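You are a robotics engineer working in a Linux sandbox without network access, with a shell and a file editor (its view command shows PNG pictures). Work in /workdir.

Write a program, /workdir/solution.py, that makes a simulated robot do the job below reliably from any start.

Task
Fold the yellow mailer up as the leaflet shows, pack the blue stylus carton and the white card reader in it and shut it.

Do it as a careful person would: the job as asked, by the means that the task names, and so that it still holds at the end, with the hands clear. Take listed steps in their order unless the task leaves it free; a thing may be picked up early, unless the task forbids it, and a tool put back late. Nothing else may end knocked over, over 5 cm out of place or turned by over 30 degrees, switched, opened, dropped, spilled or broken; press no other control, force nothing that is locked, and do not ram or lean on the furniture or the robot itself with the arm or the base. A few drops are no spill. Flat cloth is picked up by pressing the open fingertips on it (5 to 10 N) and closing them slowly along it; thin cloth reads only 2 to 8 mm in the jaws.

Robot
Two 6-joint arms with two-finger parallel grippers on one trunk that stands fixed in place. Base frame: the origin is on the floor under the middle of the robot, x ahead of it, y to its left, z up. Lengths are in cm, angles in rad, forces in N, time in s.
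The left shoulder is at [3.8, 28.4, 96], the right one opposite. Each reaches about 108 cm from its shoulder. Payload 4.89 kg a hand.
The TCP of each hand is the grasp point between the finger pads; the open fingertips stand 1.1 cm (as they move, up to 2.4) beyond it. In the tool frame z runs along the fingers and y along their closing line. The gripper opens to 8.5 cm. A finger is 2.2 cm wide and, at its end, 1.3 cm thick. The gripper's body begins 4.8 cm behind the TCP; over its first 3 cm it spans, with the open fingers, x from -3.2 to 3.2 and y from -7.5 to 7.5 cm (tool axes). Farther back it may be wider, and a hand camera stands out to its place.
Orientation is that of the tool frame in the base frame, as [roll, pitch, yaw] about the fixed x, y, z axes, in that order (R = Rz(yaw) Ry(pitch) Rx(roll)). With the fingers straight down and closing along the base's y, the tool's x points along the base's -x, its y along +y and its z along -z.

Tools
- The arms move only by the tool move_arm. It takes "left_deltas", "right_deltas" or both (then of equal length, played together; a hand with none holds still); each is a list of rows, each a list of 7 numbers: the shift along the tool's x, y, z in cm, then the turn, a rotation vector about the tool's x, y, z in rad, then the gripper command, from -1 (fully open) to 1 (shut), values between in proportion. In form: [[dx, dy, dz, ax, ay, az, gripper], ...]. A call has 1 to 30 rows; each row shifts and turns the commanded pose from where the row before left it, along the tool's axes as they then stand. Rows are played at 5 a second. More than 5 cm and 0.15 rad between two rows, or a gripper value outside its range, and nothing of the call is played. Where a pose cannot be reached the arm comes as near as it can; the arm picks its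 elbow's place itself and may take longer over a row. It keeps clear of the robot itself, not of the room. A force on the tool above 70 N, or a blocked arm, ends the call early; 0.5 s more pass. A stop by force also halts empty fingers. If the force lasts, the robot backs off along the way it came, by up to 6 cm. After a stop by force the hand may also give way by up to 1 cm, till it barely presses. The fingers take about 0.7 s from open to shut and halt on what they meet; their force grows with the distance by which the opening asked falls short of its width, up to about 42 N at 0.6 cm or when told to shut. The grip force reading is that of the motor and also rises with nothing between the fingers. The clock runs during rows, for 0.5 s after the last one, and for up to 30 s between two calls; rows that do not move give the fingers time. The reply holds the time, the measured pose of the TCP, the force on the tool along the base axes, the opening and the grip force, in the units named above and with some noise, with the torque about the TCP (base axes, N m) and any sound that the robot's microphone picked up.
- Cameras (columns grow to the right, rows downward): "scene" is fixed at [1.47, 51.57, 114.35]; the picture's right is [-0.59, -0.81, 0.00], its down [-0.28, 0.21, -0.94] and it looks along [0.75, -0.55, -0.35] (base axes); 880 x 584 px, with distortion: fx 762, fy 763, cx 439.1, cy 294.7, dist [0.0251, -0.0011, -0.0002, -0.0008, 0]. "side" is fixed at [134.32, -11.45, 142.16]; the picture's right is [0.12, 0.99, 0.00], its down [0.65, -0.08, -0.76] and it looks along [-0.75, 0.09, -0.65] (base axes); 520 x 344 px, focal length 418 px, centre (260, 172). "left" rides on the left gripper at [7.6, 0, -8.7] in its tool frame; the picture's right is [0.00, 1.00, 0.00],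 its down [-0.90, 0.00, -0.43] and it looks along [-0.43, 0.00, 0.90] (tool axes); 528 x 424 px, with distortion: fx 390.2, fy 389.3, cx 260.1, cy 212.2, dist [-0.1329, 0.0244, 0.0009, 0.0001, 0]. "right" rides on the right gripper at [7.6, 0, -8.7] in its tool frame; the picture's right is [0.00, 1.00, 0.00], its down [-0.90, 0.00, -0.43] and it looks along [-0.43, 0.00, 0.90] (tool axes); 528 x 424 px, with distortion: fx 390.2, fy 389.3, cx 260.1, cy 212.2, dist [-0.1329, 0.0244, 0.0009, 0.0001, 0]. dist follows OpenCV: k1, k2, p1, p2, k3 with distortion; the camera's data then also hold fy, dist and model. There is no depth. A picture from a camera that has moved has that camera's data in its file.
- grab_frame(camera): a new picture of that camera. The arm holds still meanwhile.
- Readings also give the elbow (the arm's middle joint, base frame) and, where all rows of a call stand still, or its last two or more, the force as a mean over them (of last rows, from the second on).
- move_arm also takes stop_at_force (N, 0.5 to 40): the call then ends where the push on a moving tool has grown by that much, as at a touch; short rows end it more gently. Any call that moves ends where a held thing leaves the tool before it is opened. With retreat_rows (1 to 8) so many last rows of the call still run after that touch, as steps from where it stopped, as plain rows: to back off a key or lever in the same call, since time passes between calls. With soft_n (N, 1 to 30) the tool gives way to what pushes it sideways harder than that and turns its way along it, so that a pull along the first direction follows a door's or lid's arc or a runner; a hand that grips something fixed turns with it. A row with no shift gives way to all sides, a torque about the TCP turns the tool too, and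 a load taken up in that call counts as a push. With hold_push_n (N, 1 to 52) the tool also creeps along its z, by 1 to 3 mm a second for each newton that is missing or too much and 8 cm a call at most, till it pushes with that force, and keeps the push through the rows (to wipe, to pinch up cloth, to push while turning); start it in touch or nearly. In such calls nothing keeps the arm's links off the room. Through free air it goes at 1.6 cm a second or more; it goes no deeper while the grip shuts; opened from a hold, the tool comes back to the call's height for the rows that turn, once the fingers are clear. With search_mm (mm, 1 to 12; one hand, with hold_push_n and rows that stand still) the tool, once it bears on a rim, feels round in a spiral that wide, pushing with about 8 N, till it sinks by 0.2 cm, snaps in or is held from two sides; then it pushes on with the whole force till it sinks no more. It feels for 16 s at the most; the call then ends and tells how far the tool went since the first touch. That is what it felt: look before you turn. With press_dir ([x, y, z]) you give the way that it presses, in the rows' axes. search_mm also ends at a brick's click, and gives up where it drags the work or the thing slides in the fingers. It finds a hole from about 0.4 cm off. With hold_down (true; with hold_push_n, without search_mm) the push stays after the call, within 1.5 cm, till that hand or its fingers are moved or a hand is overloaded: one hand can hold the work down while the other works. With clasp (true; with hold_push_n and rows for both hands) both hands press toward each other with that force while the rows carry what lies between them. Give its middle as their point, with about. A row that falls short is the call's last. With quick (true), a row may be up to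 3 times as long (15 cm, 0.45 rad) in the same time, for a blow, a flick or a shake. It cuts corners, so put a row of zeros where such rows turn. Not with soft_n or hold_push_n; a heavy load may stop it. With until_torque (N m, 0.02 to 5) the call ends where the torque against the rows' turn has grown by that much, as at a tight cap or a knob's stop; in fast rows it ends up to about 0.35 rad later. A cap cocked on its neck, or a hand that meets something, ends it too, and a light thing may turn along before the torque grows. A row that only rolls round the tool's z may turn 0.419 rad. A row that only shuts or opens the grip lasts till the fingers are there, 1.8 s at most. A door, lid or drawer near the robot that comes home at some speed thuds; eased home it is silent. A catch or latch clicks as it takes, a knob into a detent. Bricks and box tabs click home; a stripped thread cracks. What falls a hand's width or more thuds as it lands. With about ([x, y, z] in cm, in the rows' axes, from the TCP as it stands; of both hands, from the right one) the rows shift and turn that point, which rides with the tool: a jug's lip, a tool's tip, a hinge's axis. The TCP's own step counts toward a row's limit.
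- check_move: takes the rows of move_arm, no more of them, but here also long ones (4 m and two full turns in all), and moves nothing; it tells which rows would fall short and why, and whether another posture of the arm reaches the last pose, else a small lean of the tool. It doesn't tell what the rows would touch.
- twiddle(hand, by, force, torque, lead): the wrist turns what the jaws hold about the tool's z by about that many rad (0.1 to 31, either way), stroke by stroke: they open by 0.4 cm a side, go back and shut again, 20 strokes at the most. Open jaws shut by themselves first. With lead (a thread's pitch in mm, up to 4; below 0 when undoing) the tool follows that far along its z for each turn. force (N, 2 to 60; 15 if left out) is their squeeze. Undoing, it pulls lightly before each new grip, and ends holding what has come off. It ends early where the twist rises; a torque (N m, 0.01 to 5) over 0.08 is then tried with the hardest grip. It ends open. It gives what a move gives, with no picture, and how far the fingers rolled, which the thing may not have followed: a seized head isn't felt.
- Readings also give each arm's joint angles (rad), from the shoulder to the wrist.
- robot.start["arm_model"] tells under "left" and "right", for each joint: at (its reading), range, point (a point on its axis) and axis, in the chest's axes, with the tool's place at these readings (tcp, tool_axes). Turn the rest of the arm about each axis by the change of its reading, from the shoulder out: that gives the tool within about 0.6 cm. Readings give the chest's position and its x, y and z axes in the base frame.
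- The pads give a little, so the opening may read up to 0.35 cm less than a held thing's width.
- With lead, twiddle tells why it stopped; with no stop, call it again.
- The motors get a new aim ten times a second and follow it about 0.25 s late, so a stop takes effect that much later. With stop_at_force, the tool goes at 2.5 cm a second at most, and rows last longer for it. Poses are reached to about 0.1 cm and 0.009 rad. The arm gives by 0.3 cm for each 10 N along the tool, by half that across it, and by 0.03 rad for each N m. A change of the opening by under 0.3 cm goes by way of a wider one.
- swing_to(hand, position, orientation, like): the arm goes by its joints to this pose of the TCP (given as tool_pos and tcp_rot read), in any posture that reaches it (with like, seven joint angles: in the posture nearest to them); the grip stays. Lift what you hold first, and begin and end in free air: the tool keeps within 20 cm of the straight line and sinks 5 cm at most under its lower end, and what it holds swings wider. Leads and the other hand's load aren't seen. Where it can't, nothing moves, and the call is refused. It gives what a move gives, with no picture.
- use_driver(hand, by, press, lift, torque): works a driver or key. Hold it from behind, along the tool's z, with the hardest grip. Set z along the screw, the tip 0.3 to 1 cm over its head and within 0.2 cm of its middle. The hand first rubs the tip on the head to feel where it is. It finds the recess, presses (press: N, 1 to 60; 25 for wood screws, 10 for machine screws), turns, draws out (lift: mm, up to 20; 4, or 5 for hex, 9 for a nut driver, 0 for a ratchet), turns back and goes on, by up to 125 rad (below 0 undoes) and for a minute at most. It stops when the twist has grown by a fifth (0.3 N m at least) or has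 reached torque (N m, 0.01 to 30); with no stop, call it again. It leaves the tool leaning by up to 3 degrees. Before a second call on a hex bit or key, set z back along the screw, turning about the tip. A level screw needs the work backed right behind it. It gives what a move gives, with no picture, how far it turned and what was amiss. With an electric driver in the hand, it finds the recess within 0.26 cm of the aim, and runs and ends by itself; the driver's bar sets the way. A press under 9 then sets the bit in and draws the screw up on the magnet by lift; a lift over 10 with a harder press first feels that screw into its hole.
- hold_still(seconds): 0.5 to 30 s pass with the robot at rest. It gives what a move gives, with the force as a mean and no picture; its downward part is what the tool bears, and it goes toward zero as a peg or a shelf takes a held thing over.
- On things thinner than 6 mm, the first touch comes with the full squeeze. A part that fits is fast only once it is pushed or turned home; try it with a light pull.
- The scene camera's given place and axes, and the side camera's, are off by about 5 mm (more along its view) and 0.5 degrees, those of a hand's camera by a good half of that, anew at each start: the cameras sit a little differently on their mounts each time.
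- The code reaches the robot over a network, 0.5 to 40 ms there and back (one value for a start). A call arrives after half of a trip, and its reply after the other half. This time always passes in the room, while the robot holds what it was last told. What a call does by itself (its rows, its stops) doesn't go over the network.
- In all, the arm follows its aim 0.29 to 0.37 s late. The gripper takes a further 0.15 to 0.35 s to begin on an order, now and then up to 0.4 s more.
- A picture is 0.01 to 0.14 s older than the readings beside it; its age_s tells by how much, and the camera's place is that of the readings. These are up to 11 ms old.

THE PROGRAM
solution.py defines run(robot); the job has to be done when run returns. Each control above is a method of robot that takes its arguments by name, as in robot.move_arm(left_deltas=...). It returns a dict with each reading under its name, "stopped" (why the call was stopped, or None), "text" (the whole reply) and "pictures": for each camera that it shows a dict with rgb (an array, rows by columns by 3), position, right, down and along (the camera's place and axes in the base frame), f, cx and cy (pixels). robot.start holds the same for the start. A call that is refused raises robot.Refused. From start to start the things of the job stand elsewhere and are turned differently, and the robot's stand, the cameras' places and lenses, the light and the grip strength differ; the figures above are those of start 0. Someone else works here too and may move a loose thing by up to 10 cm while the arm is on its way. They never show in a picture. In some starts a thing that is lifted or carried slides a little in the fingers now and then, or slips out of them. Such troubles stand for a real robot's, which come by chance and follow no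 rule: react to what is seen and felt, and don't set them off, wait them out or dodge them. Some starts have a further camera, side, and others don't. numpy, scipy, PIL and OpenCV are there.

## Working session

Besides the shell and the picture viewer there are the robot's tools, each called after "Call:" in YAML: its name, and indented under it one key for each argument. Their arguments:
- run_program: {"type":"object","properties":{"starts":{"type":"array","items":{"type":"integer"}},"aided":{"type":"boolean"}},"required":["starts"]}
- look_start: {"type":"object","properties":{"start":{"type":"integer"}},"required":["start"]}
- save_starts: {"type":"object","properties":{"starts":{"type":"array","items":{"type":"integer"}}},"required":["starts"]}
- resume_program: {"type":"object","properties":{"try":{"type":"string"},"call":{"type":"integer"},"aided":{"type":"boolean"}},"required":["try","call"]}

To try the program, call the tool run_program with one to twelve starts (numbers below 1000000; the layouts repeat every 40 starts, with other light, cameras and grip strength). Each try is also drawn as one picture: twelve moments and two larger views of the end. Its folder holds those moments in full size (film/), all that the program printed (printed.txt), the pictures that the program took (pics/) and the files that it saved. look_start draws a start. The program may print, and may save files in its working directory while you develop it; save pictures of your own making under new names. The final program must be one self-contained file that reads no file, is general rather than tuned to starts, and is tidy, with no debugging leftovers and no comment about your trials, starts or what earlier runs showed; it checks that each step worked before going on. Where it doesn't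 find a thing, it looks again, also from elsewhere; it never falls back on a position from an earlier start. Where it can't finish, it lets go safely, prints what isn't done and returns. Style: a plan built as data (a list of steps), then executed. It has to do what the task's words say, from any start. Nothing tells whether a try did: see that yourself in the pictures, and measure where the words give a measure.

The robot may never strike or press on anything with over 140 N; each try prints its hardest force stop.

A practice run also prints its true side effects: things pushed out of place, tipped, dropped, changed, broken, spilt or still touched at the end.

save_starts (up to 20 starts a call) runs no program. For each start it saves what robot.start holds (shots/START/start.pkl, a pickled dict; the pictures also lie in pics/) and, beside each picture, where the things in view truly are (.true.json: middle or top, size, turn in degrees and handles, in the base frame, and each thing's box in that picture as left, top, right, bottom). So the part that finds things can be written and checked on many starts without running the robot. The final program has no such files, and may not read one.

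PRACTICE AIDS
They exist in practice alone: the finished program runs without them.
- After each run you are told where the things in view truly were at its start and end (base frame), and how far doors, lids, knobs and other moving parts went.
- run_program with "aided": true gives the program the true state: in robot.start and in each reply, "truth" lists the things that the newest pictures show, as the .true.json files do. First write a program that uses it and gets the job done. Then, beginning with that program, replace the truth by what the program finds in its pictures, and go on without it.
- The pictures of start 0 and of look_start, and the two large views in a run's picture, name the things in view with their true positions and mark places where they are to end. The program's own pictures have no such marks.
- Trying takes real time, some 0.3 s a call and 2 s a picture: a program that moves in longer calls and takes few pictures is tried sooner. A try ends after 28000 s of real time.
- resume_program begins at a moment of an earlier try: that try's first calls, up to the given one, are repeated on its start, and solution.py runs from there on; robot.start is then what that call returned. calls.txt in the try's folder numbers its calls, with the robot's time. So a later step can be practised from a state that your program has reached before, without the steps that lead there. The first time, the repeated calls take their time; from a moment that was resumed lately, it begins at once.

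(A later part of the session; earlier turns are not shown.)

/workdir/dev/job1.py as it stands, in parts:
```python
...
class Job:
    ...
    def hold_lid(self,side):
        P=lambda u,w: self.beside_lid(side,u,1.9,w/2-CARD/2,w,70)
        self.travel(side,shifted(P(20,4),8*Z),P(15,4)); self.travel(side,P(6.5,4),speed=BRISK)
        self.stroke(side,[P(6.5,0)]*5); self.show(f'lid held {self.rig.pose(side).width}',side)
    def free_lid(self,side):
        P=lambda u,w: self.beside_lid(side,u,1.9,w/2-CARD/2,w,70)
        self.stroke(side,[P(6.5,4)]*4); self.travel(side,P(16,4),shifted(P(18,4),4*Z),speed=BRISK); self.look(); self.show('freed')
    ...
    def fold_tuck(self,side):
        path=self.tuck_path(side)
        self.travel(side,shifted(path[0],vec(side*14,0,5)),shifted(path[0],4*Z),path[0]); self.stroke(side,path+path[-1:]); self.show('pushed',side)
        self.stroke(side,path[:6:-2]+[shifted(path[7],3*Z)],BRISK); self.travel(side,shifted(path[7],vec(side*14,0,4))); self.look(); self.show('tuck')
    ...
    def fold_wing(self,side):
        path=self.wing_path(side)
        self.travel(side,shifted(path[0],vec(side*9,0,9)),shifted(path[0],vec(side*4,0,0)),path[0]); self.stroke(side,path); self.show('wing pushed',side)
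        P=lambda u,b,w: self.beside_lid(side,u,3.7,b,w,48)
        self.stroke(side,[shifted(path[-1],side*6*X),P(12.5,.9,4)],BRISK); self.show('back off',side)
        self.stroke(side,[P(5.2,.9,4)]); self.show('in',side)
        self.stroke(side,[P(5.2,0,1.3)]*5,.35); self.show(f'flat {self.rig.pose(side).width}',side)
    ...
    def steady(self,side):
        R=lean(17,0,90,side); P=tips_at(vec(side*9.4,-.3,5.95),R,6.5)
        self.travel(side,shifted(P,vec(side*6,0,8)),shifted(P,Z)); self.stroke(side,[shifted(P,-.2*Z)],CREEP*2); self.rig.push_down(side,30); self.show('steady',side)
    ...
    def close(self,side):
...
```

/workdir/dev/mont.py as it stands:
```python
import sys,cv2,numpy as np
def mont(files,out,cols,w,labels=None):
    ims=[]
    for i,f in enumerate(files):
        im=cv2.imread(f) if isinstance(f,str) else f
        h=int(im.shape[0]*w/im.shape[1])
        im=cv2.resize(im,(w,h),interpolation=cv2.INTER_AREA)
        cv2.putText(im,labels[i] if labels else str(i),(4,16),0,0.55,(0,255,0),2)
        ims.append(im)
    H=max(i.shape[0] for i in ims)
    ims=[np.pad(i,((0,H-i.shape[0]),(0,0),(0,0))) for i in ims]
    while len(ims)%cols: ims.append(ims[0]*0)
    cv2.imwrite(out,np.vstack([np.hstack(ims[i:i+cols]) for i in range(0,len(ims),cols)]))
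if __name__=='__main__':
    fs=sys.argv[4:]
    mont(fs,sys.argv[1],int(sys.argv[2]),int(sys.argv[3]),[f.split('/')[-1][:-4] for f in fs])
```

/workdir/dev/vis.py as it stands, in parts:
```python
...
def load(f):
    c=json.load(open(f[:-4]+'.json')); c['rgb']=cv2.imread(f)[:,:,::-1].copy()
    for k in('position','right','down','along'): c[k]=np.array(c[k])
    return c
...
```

Call:
resume_program:
  try: "runs/031_start5"
  call: 244
  aided: true

```text
start 5: the program ran to its end; ended at 648 s after 64 calls; force stops 0; side effects: none; picture: runs/034_start5/film.png
truly, at the start (base frame, cm): yellow mailer middle [63.9, 6.0, 74.1], turned -26.0 degrees; blue stylus carton middle [102.6, -7.3, 74.8], turned -114.0 degrees; yellow mailer inside top [64.1, 6.3, 74.3], turned -26.0 degrees; white card reader middle [87.1, 9.8, 74.8], turned -92.0 degrees; yellow mailer right front ear middle [70.0, -5.9, 74.1], turned to -0.0 degrees (shut 90.0, open 0.0); yellow mailer front wall middle [60.4, -1.2, 74.1], turned to 0.0 degrees (shut 90.0, open 0.0); yellow mailer right outer wall middle [74.4, 0.8, 74.1], turned to -0.0 degrees (shut 90.0, open 0.0); yellow mailer right wall top middle [77.3, -0.7, 74.1], turned to -0.0 degrees (shut 90.0, open 0.0); yellow mailer right inner wall middle [80.2, -2.0, 74.1], turned to -0.0 degrees (shut 90.0, open 0.0); yellow mailer left lid wing middle [62.1, 24.6, 74.1], turned to 0.0 degrees (shut 90.0, open 0.0); yellow mailer tuck flap middle [74.2, 27.0, 74.1], turned to -0.0 degrees (shut 90.0, open 0.0); yellow mailer left front ear middle [50.8, 3.6, 74.1], turned to -0.0 degrees (shut 90.0, open 0.0); yellow mailer lid middle [70.9, 20.3, 74.1], turned to -0.0 degrees (shut 90.0, open 0.0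); magnifying glass middle [66.5, -56.6, 82.9], turned -131.0 degrees; yellow mailer left back ear middle [57.7, 17.8, 74.1], turned to 0.0 degrees (shut 90.0, open 0.0); yellow mailer right back ear middle [77.0, 8.3, 74.1], turned to 0.0 degrees (shut 90.0, open 0.0)
truly, at the end (base frame, cm): yellow mailer middle [60.8, 12.0, 74.1], turned -87.0 degrees; blue stylus carton middle [59.0, 11.6, 75.1], turned -89.0 degrees; yellow mailer inside top [61.2, 12.1, 74.3], turned -87.0 degrees; white card reader middle [63.3, 12.1, 75.1], turned -87.0 degrees; yellow mailer right wall top middle [61.3, 3.5, 80.0], turned to 87.9 degrees (shut 90.0, open 0.0); yellow mailer left wall top middle [60.3, 20.5, 80.0], turned to 84.5 degrees (shut 90.0, open 0.0); yellow mailer right front ear middle [58.1, 3.4, 77.1], turned to 89.4 degrees (shut 90.0, open 0.0); yellow mailer left front ear middle [57.1, 20.4, 77.1], turned to 89.4 degrees (shut 90.0, open 0.0); yellow mailer right outer wall middle [61.3, 3.2, 77.1], turned to 89.5 degrees (shut 90.0, open 0.0); yellow mailer right lid wing middle [61.3, 4.3, 77.6], turned to 88.9 degrees (shut 90.0, open 0.0); yellow mailer left outer wall middle [60.3, 20.9, 77.1], turned to 89.5 degrees (shut 90.0, open 0.0); yellow mailer right inner wall middle [61.2, 3.9, 77.2], turned to 91.3 degrees (shut 90.0, open 0.0); yellow mailer left lid wing middle [60.4, 19.8, 77.6], turned to 88.9 degrees (shut 90.0, open 0.0); yellow mailer left inner wall middle [60.3, 20.2, 77.2], turned to 94.7 degrees (shut 90.0, open 0.0); yellow mailer lid middle [60.8, 12.0, 79.7], turned to 91.0 degrees (shut 90.0, open 0.0); yellow mailer front wall middle [55.3, 11.7, 77.0], turned to 84.0 degrees (shut 90.0, open 0.0)
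truly, parts that move: yellow mailer right front ear turns from 90 (shut) to 0 (open) degrees: -0 at the start, -0 to 89.4 on the way, 89.4 at the end; yellow mailer front wall turns from 90 (shut) to 0 (open) degrees: 0 at the start, 0 to 86.1 on the way, 84 at the end; yellow mailer right outer wall turns from 90 (shut) to 0 (open) degrees: -0 at the start, -0 to 89.5 on the way, 89.5 at the end; yellow mailer right wall top turns from 90 (shut) to 0 (open) degrees: -0 at the start, -0 to 89.9 on the way, 87.9 at the end; yellow mailer right inner wall turns from 90 (shut) to 0 (open) degrees: -0 at the start, -0 to 91.3 on the way, 91.3 at the end; yellow mailer left lid wing turns from 90 (shut) to 0 (open) degrees: 0 at the start, 0 to 162.1 on the way, 88.9 at the end; yellow mailer tuck flap turns from 90 (shut) to 0 (open) degrees: -0 at the start, -0 to 136 on the way, 88.4 at the end; yellow mailer left front ear turns from 90 (shut) to 0 (open) degrees: -0 at the start, -0 to 91.2 on the way, 89.4 at the end
#2   front=86 back=84 tuck=16 feL=89 outerL=90 topL=85 innerL=95 feR=89 beR=89 outerR=90 topR=90 innerR=89 @ 60.7 12.1 74.1 -87.0 0
#5 lid held 0.29 Fr=[-0.  1.  0.] beL=89
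#7 pushed Fl=[ 1. -0.  5.] tuck=136 @ 60.4 12.0 74.3 -86.0 1
#11 tuck  tuck=71
#13 wing pushed Fl=[-2. -0.  1.] wingL=132
#14 back off Fl=[-0.  0.  0.] wingL=66 @ 60.7 12.1 74.1 -87.0 0
#15 in Fl=[-1. -1. -0.] wingL=139
#16 flat 1.32 Fl=[ 0. -1. -1.] wingL=162
#17 opened Fl=[0. 1. 1.] wingL=87
#21 left lid  
#24 steady Fl=[-0. -4. 29.] 
#28 freed  
#30 wing pushed Fr=[ 4. -1. -0.] tuck=77 feL=91 wingR=138 @ 60.8 12.1 74.7 -86.0 3
#31 back off Fr=[ 1. -0. -1.] back=91 feL=90 wingR=69 @ 60.8 12.1 74.2 -86.0 0
#32 in Fr=[ 2. -1. -0.] lid=-2 tuck=70 wingR=147
#33 flat 1.36 Fr=[-1. -1. -0.] back=85 wingR=160
#34 opened Fr=[-0.  0. -0.] wingR=86
#38 left lid  
#41  c0 Fr=[ 0.  2. -0.] back=88 lid=5
#43  c5 Fr=[1. 3. 1.] back=91 lid=24 topR=88 innerR=91
#45  c10 Fr=[0. 1. 4.] lid=42 wingR=88
#47  c15 Fr=[-0. -1.  3.] lid=50 tuck=93
#49  c20 Fr=[ 0. -2.  4.] lid=57 tuck=108
#51  c25 Fr=[1. 3. 2.] front=84 lid=71 tuck=99
#53  c30 Fr=[-0.  1.  2.] lid=88 tuck=91 wingL=89
#54 pressed Fr=[1. 0. 2.] lid=90
#55 pressed Fr=[0. 0. 6.] lid=91 tuck=88
#56 lifted Fr=[-1.  0.  1.] 
#57 lifted Fr=[0. 0. 0.] 
   ! 60 stopped in row 4 (left hand): the held thing left the tool; the commanded pose is now the measured one
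#64 end
```

View /workdir/runs/034_start5/film.png

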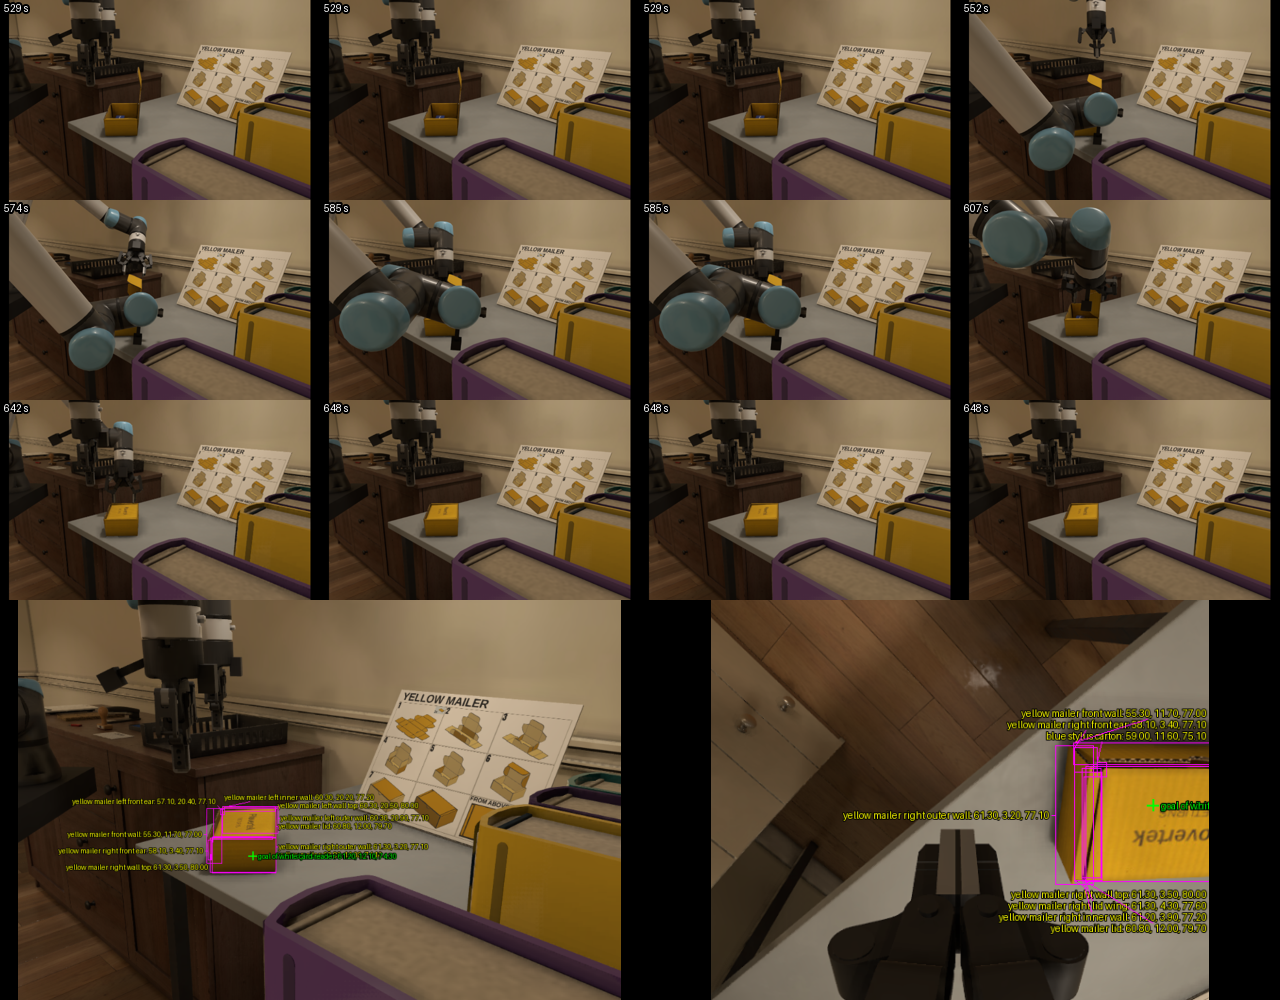

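```bash
cd /workdir
cp dev/job1.py dev/job1_034.py; for s in 0 5 17 33; do ls shots/$s/pics; done | tr '\n' ' '; cat shots/0/pics/000_left.json
```

```text
000_left.json 000_left.png 000_left.true.json 000_right.json 000_right.png 000_right.true.json 000_scene.json 000_scene.png 000_scene.true.json 000_side.json 000_side.png 000_side.true.json 000_left.json 000_left.png 000_left.true.json 000_right.json 000_right.png 000_right.true.json 000_scene.json 000_scene.png 000_scene.true.json 000_side.json 000_side.png 000_side.true.json 000_left.json 000_left.png 000_left.true.json 000_right.json 000_right.png 000_right.true.json 000_scene.json 000_scene.png 000_scene.true.json 000_side.json 000_side.png 000_side.true.json 000_left.json 000_left.png 000_left.true.json 000_right.json 000_right.png 000_right.true.json 000_scene.json 000_scene.png 000_scene.true.json 000_side.json 000_side.png 000_side.true.json {"position": [55.45, 19.13, 106.29], "right": [0.0001, 1.0, 0.0012], "down": [0.9027, -0.0006, 0.4302], "along": [0.4302, 0.0011, -0.9027], "f": 390.2, "cx": 260.1, "cy": 212.2, "fy": 389.3, "dist": [-0.1329, 0.0244, 0.0009, 0.0001, 0], "model": "radial", "age_s": 0.045}
```

```bash
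cd /workdir
python3 dev/mont.py pics/m0.png 4 400 $(for s in 1 4 9 13 18 22 27 36; do echo shots/$s/pics/000_left.png; done) $(for s in 2 8 19 31; do echo shots/$s/pics/000_right.png; done)
cd dev; python3 - <<'E'
from clear import *
import pickle
for s in range(0,40,4):
    st=pickle.load(open(f'/workdir/shots/{s}/start.pkl','rb'))
    print(s,st['left_tool_pos'],st['right_tool_pos'],np.round(st['left_tcp_rot'],1),st['chest position'],list(st['pictures']),[k for k in st['pictures']['left']] if s==0 else '', round(st['pictures']['left']['f']))
E
cat kin.py
```

```text
0 [63.06, 19.14, 97.7] [60.86, -33.69, 100.23] [ 3.1  0.  -3.1] [0.01, -0.0, 96.02] ['scene', 'right', 'left', 'side'] ['position', 'right', 'down', 'along', 'f', 'cx', 'cy', 'fy', 'dist', 'model', 'age_s', 'rgb'] 390
4 [60.21, 25.04, 104.4] [61.2, -35.52, 98.62] [3.1 0.  3.1] [0.0, -0.01, 96.0] ['scene', 'right', 'left', 'side']  390
8 [66.6, 33.04, 98.51] [62.45, -29.1, 104.22] [3.1 0.  3.1] [-0.01, 0.0, 95.99] ['scene', 'right', 'left', 'side']  390
12 [54.75, 12.02, 99.15] [70.91, -35.85, 103.4] [-3.1  0.   3.1] [-0.0, -0.01, 96.01] ['scene', 'right', 'left', 'side']  390
16 [63.94, 35.16, 98.1] [58.9, -20.27, 100.74] [3.1 0.  3.1] [0.01, -0.0, 96.01] ['scene', 'right', 'left', 'side']  390
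20 [53.1, 17.92, 97.32] [58.4, -32.12, 98.5] [ 3.1  0.  -3.1] [-0.01, -0.02, 96.0] ['scene', 'right', 'left', 'side']  390
24 [56.89, 19.72, 102.03] [58.02, -32.12, 107.89] [ 3.1  0.  -3.1] [0.0, -0.03, 96.0] ['scene', 'right', 'left', 'side']  390
28 [66.08, 19.97, 98.4] [63.38, -27.98, 99.96] [-3.1  0.  -3.1] [0.0, -0.02, 95.99] ['scene', 'right', 'left', 'side']  390
32 [58.55, 16.76, 107.86] [52.33, -20.09, 105.98] [ 3.1  0.  -3.1] [0.0, 0.01, 96.0] ['scene', 'right', 'left', 'side']  390
36 [63.25, 26.92, 105.53] [64.11, -21.73, 97.86] [-3.1  0.  -3.1] [0.0, -0.01, 95.99] ['scene', 'right', 'left', 'side']  390
def axrot(a,t):
    x,y,z=a; c=np.cos(t); s=np.sin(t); k=1-c
    return np.array([[c+x*x*k,x*y*k-z*s,x*z*k+y*s],[y*x*k+z*s,c+y*y*k,y*z*k-x*s],[z*x*k-y*s,z*y*k+x*s,c+z*z*k]])
class Kin:
    def __init__(s,model,chest=(0,0,96)):
        J=[0,1,3,4,5,6]; s.J=J
        s.at=np.array(model['at'])[J]; s.rng=np.array(model['range'])[J]
        s.pt=np.array(model['point'])[J]+chest; s.ax=np.array([unit(model['axis'][j]) for j in J])
        s.tcp=np.array(model['tcp'])+chest; s.R=Rot.from_matrix(np.array(model['tool_axes']).T).as_matrix()
    def fk(s,q):
        R=np.eye(3); t=np.zeros(3); P=[];A=[]
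        for i in range(6):
            P.append(R@s.pt[i]+t); A.append(R@s.ax[i])
            r=axrot(s.ax[i],q[i]-s.at[i]); t=t+R@(s.pt[i]-r@s.pt[i]); R=R@r
        return R@s.tcp+t,R@s.R,np.array(P),np.array(A)
    def ik(s,p,R,q):
        q=np.array(q,float)
        for it in range(40):
            p0,R0,P,A=s.fk(q)
            e=np.r_[(p-p0)/30,Rot.from_matrix(R@R0.T).as_rotvec()]
            if np.linalg.norm(e)<1e-4: return q,True
            Jm=np.vstack([np.cross(A,p0-P).T/30,A.T])
            dq=Jm.T@np.linalg.solve(Jm@Jm.T+1e-4*np.eye(6),e)
            q+=dq*min(1,0.4/np.abs(dq).max())
        return q,False
```

View /workdir/pics/m0.png

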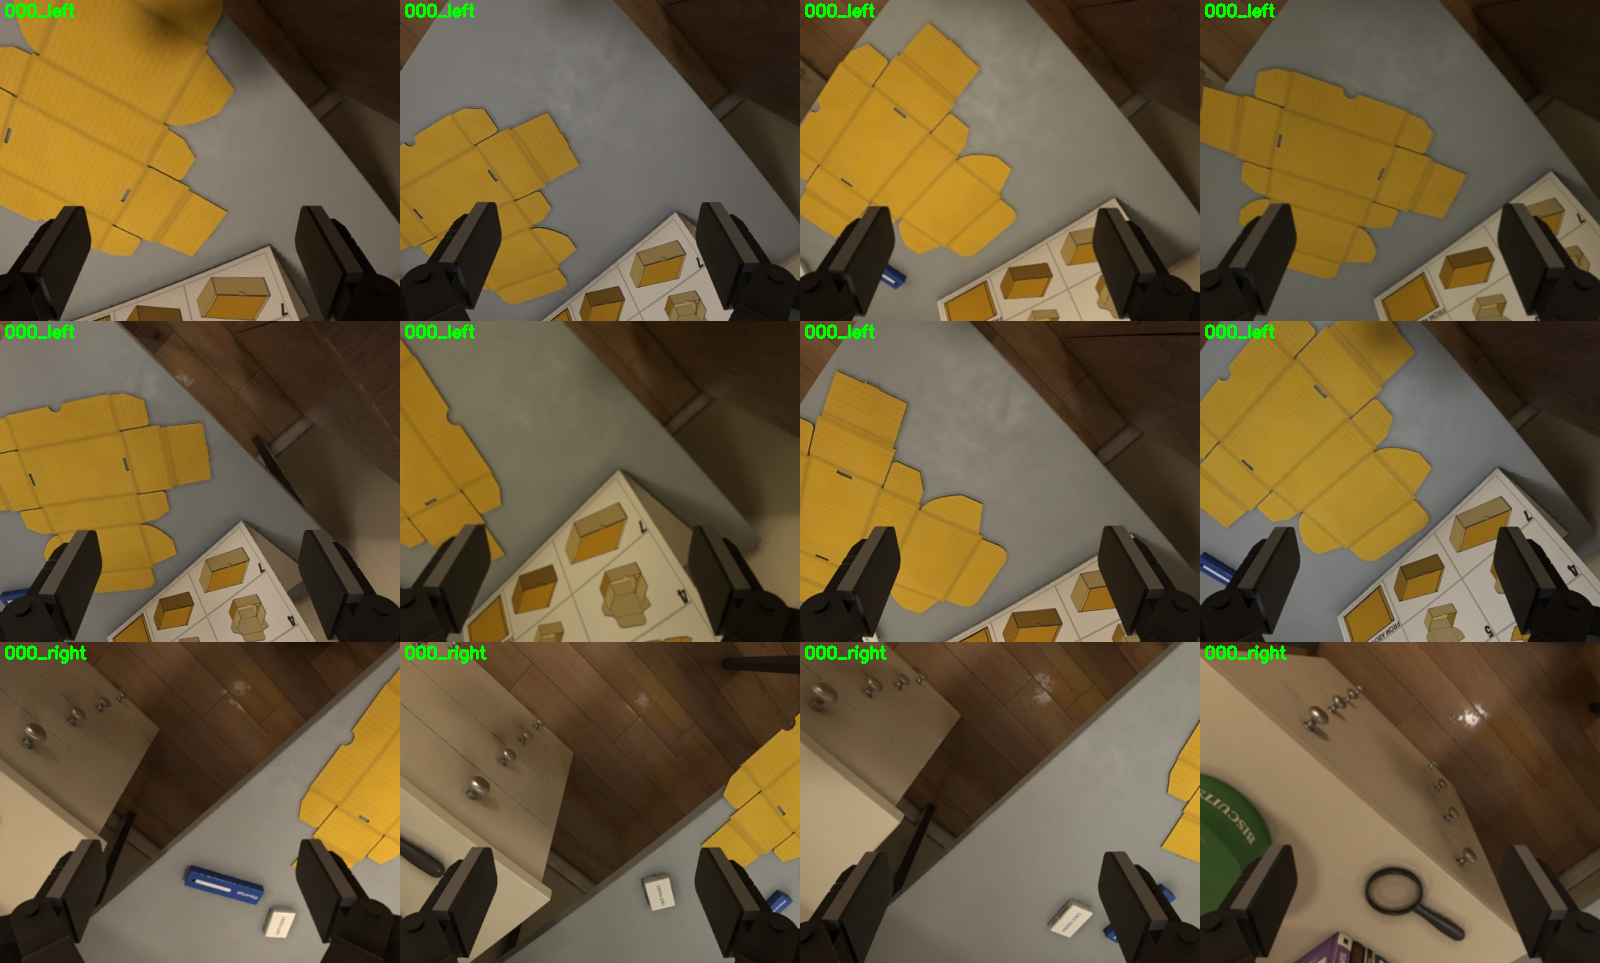

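```bash
cd /workdir && ls && cat src/a_geom.py
```

```text
dev
pics
runs
shots
solution.py
src
start0
"""Fold a roll-end mailer, pack a stylus carton and a card reader in it, and shut it.

The mailer's frame: u across it (to its right), v from the front wall toward the lid, z up
from the table. Lengths are in cm, and angles in degrees unless they go to the robot.
"""
from collections import namedtuple

import cv2
import numpy as np
from scipy.spatial.transform import Rotation

X, Y, Z = np.eye(3)
LEFT, RIGHT = -1, 1
NAME = {LEFT: "left", RIGHT: "right"}


class Failed(Exception):
    """A step cannot be brought to a good end."""


# ---------------------------------------------------------------- geometry

def vec(*values):
    return np.array(values, float)


def norm(v):
    return float(np.linalg.norm(v))


def unit(v):
    return np.asarray(v, float) / norm(v)


def sin(degrees):
    return np.sin(np.radians(degrees))


def cos(degrees):
    return np.cos(np.radians(degrees))


def wrap(degrees, period=360):
    return (degrees + period / 2) % period - period / 2


def span(start, end, step):
    """Evenly spaced values from start to end, at most step apart."""
    return np.linspace(start, end, max(2, int(np.ceil(abs(end - start) / step)) + 1))


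def turn(axis, degrees):
    x, y, z = axis
    cross = np.array([[0, -z, y], [z, 0, -x], [-y, x, 0]])
    return np.eye(3) + sin(degrees) * cross + (1 - cos(degrees)) * cross @ cross


def rotvec(matrix):
    return Rotation.from_matrix(matrix).as_rotvec()


# ---------------------------------------------------------------- the gripper

OPEN = 8.5
PAD_WIDTH, PAD_THICK = 2.2, 0.75
UPRIGHT = np.column_stack([-Y, -X, -Z])
Pose = namedtuple("Pose", "p R width")


def tip_reach(width):
    """How far the fingertips stand beyond the TCP at this opening."""
    return 1.13 + 0.93 * (np.sqrt(5.7 ** 2 - (width / 2 - 0.5) ** 2) - 4.293)


def lean(out=0.0, back=0.0, twist=0.0, side=RIGHT):
    """A tool orientation in the mailer's frame.

    With all at zero the fingers point down and close along u, with the camera to the front.
    The wrist leans out to the given side and back toward the lid; a twist of 90 brings the
    camera round to that side.
    """
    tilt = Rotation.from_rotvec([-back, side * out, 0], degrees=True).as_matrix()
    return tilt @ turn(Z, side * twist) @ UPRIGHT


def tips_at(point, R, width=0.0):
    """The pose with the middle between the fingertips at point."""
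    return Pose(np.asarray(point, float) - R[:, 2] * tip_reach(width), R, width)


def tip_extent(R, normal):
    """How far the shut fingertips stand out from their middle, against normal."""
    x, y, z = R.T @ normal
    return abs(x) * PAD_WIDTH / 2 + max(abs(y) * PAD_THICK, abs(y) * 1.3 + z * 0.7)


def tips_on(point, normal, R):
    """The pose in which the shut fingertips just touch a plane at point."""
    return tips_at(point + normal * tip_extent(R, normal), R)


def shifted(pose, by):
    return pose._replace(p=pose.p + by)


# ---------------------------------------------------------------- the mailer

CARD = 0.28
Panel = namedtuple("Panel", "parent pivot out length outline")


def mirrored(half):
    return half + [(-u, v) for u, v in reversed(half)]


def blank_panels():
    """Each panel as it lies flat: a point of its crease, the way out from there, its outline."""
    notch = [(1.2 * cos(a), -10.85 + 1.2 * sin(a)) for a in (70, 35, 0)]
    round_end = [(5.0 + 2.2 * cos(a), 23.9 + 2.2 * sin(a)) for a in (0, 22, 45, 68, 90)]
    panels = {
        "base": Panel(None, (0, 0), (0, 1), 0, mirrored([(8.83, -5.15), (8.83, 5.15)])),
        "front": Panel("base", (0, -5.15), (0, -1), 5.7,
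                       mirrored(notch + [(8.5, -10.85), (8.5, -5.15)])),
        "back": Panel("base", (0, 5.15), (0, 1), 5.8, mirrored([(8.5, 5.15), (8.5, 10.95)])),
        "lid": Panel("back", (0, 10.95), (0, 1), 9.97, mirrored([(7.72, 10.95), (7.72, 20.92)])),
        "tuck": Panel("lid", (0, 20.92), (0, 1), 5.18, mirrored([(7.2, 20.92)] + round_end)),
    }
    ear = [(8.5, 5.42), (12.85, 5.42), (13.15, 5.72), (13.15, 9.1), (10.8, 10.55), (8.5, 10.7)]
    sides = {
        "front ear": ("front", (8.5, -5.15), 4.65, [(u, -v) for u, v in reversed(ear)]),
        "back ear": ("back", (8.5, 5.15), 4.65, ear),
        "outer": ("base", (8.83, 0), 5.8, [(8.83, -5.2), (14.63, -5.2), (14.63, 5.2), (8.83, 5.2)]),
        "top": ("outer", (14.63, 0), 0.69,
                [(14.63, -4.85), (15.32, -4.85), (15.32, 4.85), (14.63, 4.85)]),
        "inner": ("top", (15.32, 0), 5.48,
                  [(15.32, -4.85), (20.8, -4.5), (20.8, 4.5), (15.32, 4.85)]),
        "wing": ("lid", (7.72, 10.95), 4.78,
                 [(7.72, 11.25), (8.9, 11.6), (10.1, 12.45), (11.3, 13.75), (12.5, 15.5),
                  (12.5, 18.6), (7.72, 20.25)]),
    }
    for side in NAME:
        for name, (parent, (u0, v0), length, outline) in sides.items():
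            parent = parent if parent in ("base", "front", "back", "lid") else (parent, side)
            outline = [(side * u, v) for u, v in outline][::side]
            panels[name, side] = Panel(parent, (side * u0, v0), (side, 0), length, outline)
    return panels


PANELS = blank_panels()


class Mailer:
    """Where the mailer lies and how far each crease is folded."""

    def __init__(self, origin, yaw, folds=None):
        self.origin, self.yaw = np.array(origin, float), float(yaw)
        self.folds = dict.fromkeys(list(PANELS)[1:], 0.0) | (folds or {})

    @property
    def R(self):
        return turn(Z, self.yaw)

    def refolded(self, folds):
        return Mailer(self.origin, self.yaw, self.folds | folds)

    def to_base(self, pose):
        return Pose(self.origin + self.R @ pose.p, self.R @ pose.R, pose.width)

    def to_own(self, pose):
        return Pose(self.R.T @ (pose.p - self.origin), self.R.T @ pose.R, pose.width)

    def placing(self, name):
        """The turn and the shift that take a panel from where it lies flat to where it is."""
        panel = PANELS[name]
        if panel.parent is None:
            return np.eye(3), np.zeros(3)
        R, t = self.placing(panel.parent)
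        pivot = vec(*panel.pivot, CARD / 2)
        fold = turn((panel.out[1], -panel.out[0], 0), self.folds[name])
        return R @ fold, t + R @ (pivot - fold @ pivot)

    def spot(self, name, radius, along=0.0):
        """A point on a panel's outer face, radius from its crease, and the normal there."""
        panel = PANELS[name]
        out = vec(*panel.out, 0)
        R, t = self.placing(name)
        flat = vec(*panel.pivot, 0) + radius * out + along * np.abs(out[[1, 0, 2]])
        return R @ flat + t, -R[:, 2]
```

```bash
cd /workdir && cat src/b_rig.py && cat src/dev_truth.py && cat dev/mk.sh && cat dev/r.py
```

```text
# ---------------------------------------------------------------- moving the arms

FAST, BRISK, SLOW, CREEP = 4.0, 1.5, 0.7, 0.2  # cm a row
ROWS_A_CALL = 30


def between(a, b, share):
    """The pose part of the way from a to b, with the fingertips on a straight line."""
    R = a.R @ Rotation.from_rotvec(share * rotvec(a.R.T @ b.R)).as_matrix()
    tip = (1 - share) * (a.p + 2 * a.R[:, 2]) + share * (b.p + 2 * b.R[:, 2])
    return Pose(tip - 2 * R[:, 2], R, (1 - share) * a.width + share * b.width)


class Rig:
    """Both arms, driven by poses in the base frame."""

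    def __init__(self, robot):
        self.robot = robot
        self.reading = robot.start
        self.aim = {side: self.pose(side) for side in NAME}

    def pose(self, side):
        name = NAME[side]
        R = Rotation.from_euler("xyz", self.reading[name + "_tcp_rot"]).as_matrix()
        return Pose(vec(*self.reading[name + "_tool_pos"]), R, self.reading[name + "_width"])

    def force(self, side):
        return vec(*self.reading[NAME[side] + "_ft_force"])

    def adopt(self, side):
        """Takes the measured pose of a hand that nothing loads as its commanded pose."""
        self.aim[side] = self.pose(side)._replace(width=self.aim[side].width)

    def row_to(self, side, pose):
        aim = self.aim[side]
        self.aim[side] = pose
        grip = float(np.clip(1 - 2 * pose.width / OPEN, -1, 1))
        return [*(aim.R.T @ (pose.p - aim.p)).tolist(), *rotvec(aim.R.T @ pose.R).tolist(), grip]

    def play(self, paths, speed, **options):
        """Moves along lists of poses, one for each hand; gives why it stopped, or None."""
        swing = min(0.14, 0.04 + 0.05 * speed)
        at = dict(self.aim)
        steps = []
        for goals in zip(*paths.values()):
            goals = dict(zip(paths, goals))
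            count = max(int(np.ceil(max(norm(goal.p - at[side].p) / speed,
                                        norm(rotvec(at[side].R.T @ goal.R)) / swing, 1e-6)))
                        for side, goal in goals.items())
            steps += [{side: between(at[side], goal, (i + 1) / count) for side, goal in goals.items()}
                      for i in range(count)]
            at |= goals
        for first in range(0, len(steps), ROWS_A_CALL):
            rows = {NAME[side] + "_deltas": [self.row_to(side, step[side])
                                             for step in steps[first:first + ROWS_A_CALL]]
                    for side in paths}
            self.reading = self.robot.move_arm(**rows, **options)
            if self.reading["stopped"]:
                for side in paths:
                    self.adopt(side)
                return self.reading["stopped"]
        return None

    def travel(self, paths, speed=FAST):
        """Moves through free air and comes to rest."""
        stopped = self.play({side: path + path[-1:] * 2 for side, path in paths.items()}, speed)
        if stopped and "left the tool" in stopped:
            stopped = self.play({side: path[-1:] * 3 for side, path in paths.items()}, speed)
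        missed = max(norm(self.pose(side).p - path[-1].p) for side, path in paths.items())
        for side in paths:
            self.adopt(side)
        return stopped is None and missed < 2.5

    def feel(self, side, goal, force, speed=CREEP):
        """Moves toward goal until it meets this force; tells whether it did."""
        return self.play({side: [goal]}, speed, stop_at_force=force) is not None

    def push_down(self, side, force):
        """Builds up a downward push and keeps it."""
        aim = self.aim[side]
        self.play({side: [aim] * 4}, CREEP, hold_push_n=force, hold_down=True,
                  press_dir=(aim.R.T @ -Z).tolist())
        self.adopt(side)

    def picture(self, camera):
        return self.robot.grab_frame(camera=camera)["pictures"][camera]


np.set_printoptions(precision=2,suppress=True,linewidth=170)
TN={'front wall':'front','back wall':'back','lid':'lid','tuck flap':'tuck'}
for _s in NAME:
    for _a,_b in(('front ear',)*2,('back ear',)*2,('outer wall','outer'),('wall top','top'),('inner wall','inner'),('lid wing','wing')): TN[NAME[_s]+' '+_a]=(_b,_s)
def nm(n): return n if isinstance(n,str) else ''.join(w[0] if ' ' in n[0] else w for w in n[0].split())+'LR'[n[1]>0]
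class Spy:
    def __init__(s,robot):
        s.r=robot; s.start=robot.start; s.Refused=robot.Refused; s.T={}; s.fresh=set(); s.n=0; s.last={}; s.at=(0,)*5; s.take(robot.start)
    def take(s,rep):
        if rep.get('truth'):
            s.fresh=set()
            for t in rep['truth']:
                k=t['name'].replace('yellow mailer ',''); s.T[k]=t; s.fresh.add(k)
        for l in rep.get('text','').split('\n'):
            if l and not l.startswith(('left_','right_','t:','chest','truth','taken')) and 'joints allow' not in l and 'as much as was asked' not in l: print('   !',s.n,l[:200])
        return rep
    def __getattr__(s,k):
        f=getattr(s.r,k)
        def g(**kw):
            s.n+=1; return s.take(f(**kw))
        return g
    def mailer(s):
        t=s.T['yellow mailer']
        return Mailer([*t['centre'][:2],74.0],t['yaw'],{v:s.T[k]['now'] for k,v in TN.items() if k in s.T})
    def show(s,tag=''):
        t=s.T['yellow mailer']; here=(*t['centre'],t['yaw'],t['tilt']); moved=max(np.abs(np.subtract(here,s.at))/(.25,.25,.15,1.5,1.5))>1
        if moved: s.at=here
        print(f'#{s.n}',tag,' '.join(f"{nm(v)}={s.T[k]['now']:.0f}" for k,v in TN.items() if k in s.T and abs(s.T[k]['now']-s.last.get(k,0))>1.5 and not s.last.update({k:s.T[k]['now']})),*(('@',*here) if moved else ()))
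#!/bin/bash
cd /workdir; cat src/a_geom.py src/b_rig.py src/dev_truth.py "$@" > solution.py; python3 -c "import ast;ast.parse(open('solution.py').read())"
def run(robot):
  try:
    j=Job(robot); j.spy.T.setdefault('back wall',{'now':84}); j.spy.T.setdefault('front wall',{'now':86}); j.mailer=j.spy.mailer(); j.show('')
    j.hold_lid(RIGHT); j.fold_tuck(LEFT); j.fold_wing(LEFT); j.leave_lid(LEFT); j.steady(LEFT); j.free_lid(RIGHT); j.fold_wing(RIGHT); j.leave_lid(RIGHT); j.close(RIGHT); j.travel(RIGHT,shifted(j.aim(RIGHT),8*Z)); j.rest(RIGHT); j.let_go(LEFT); j.look(); j.show('end')
  except Failed as e: print('FAILED',e)
```

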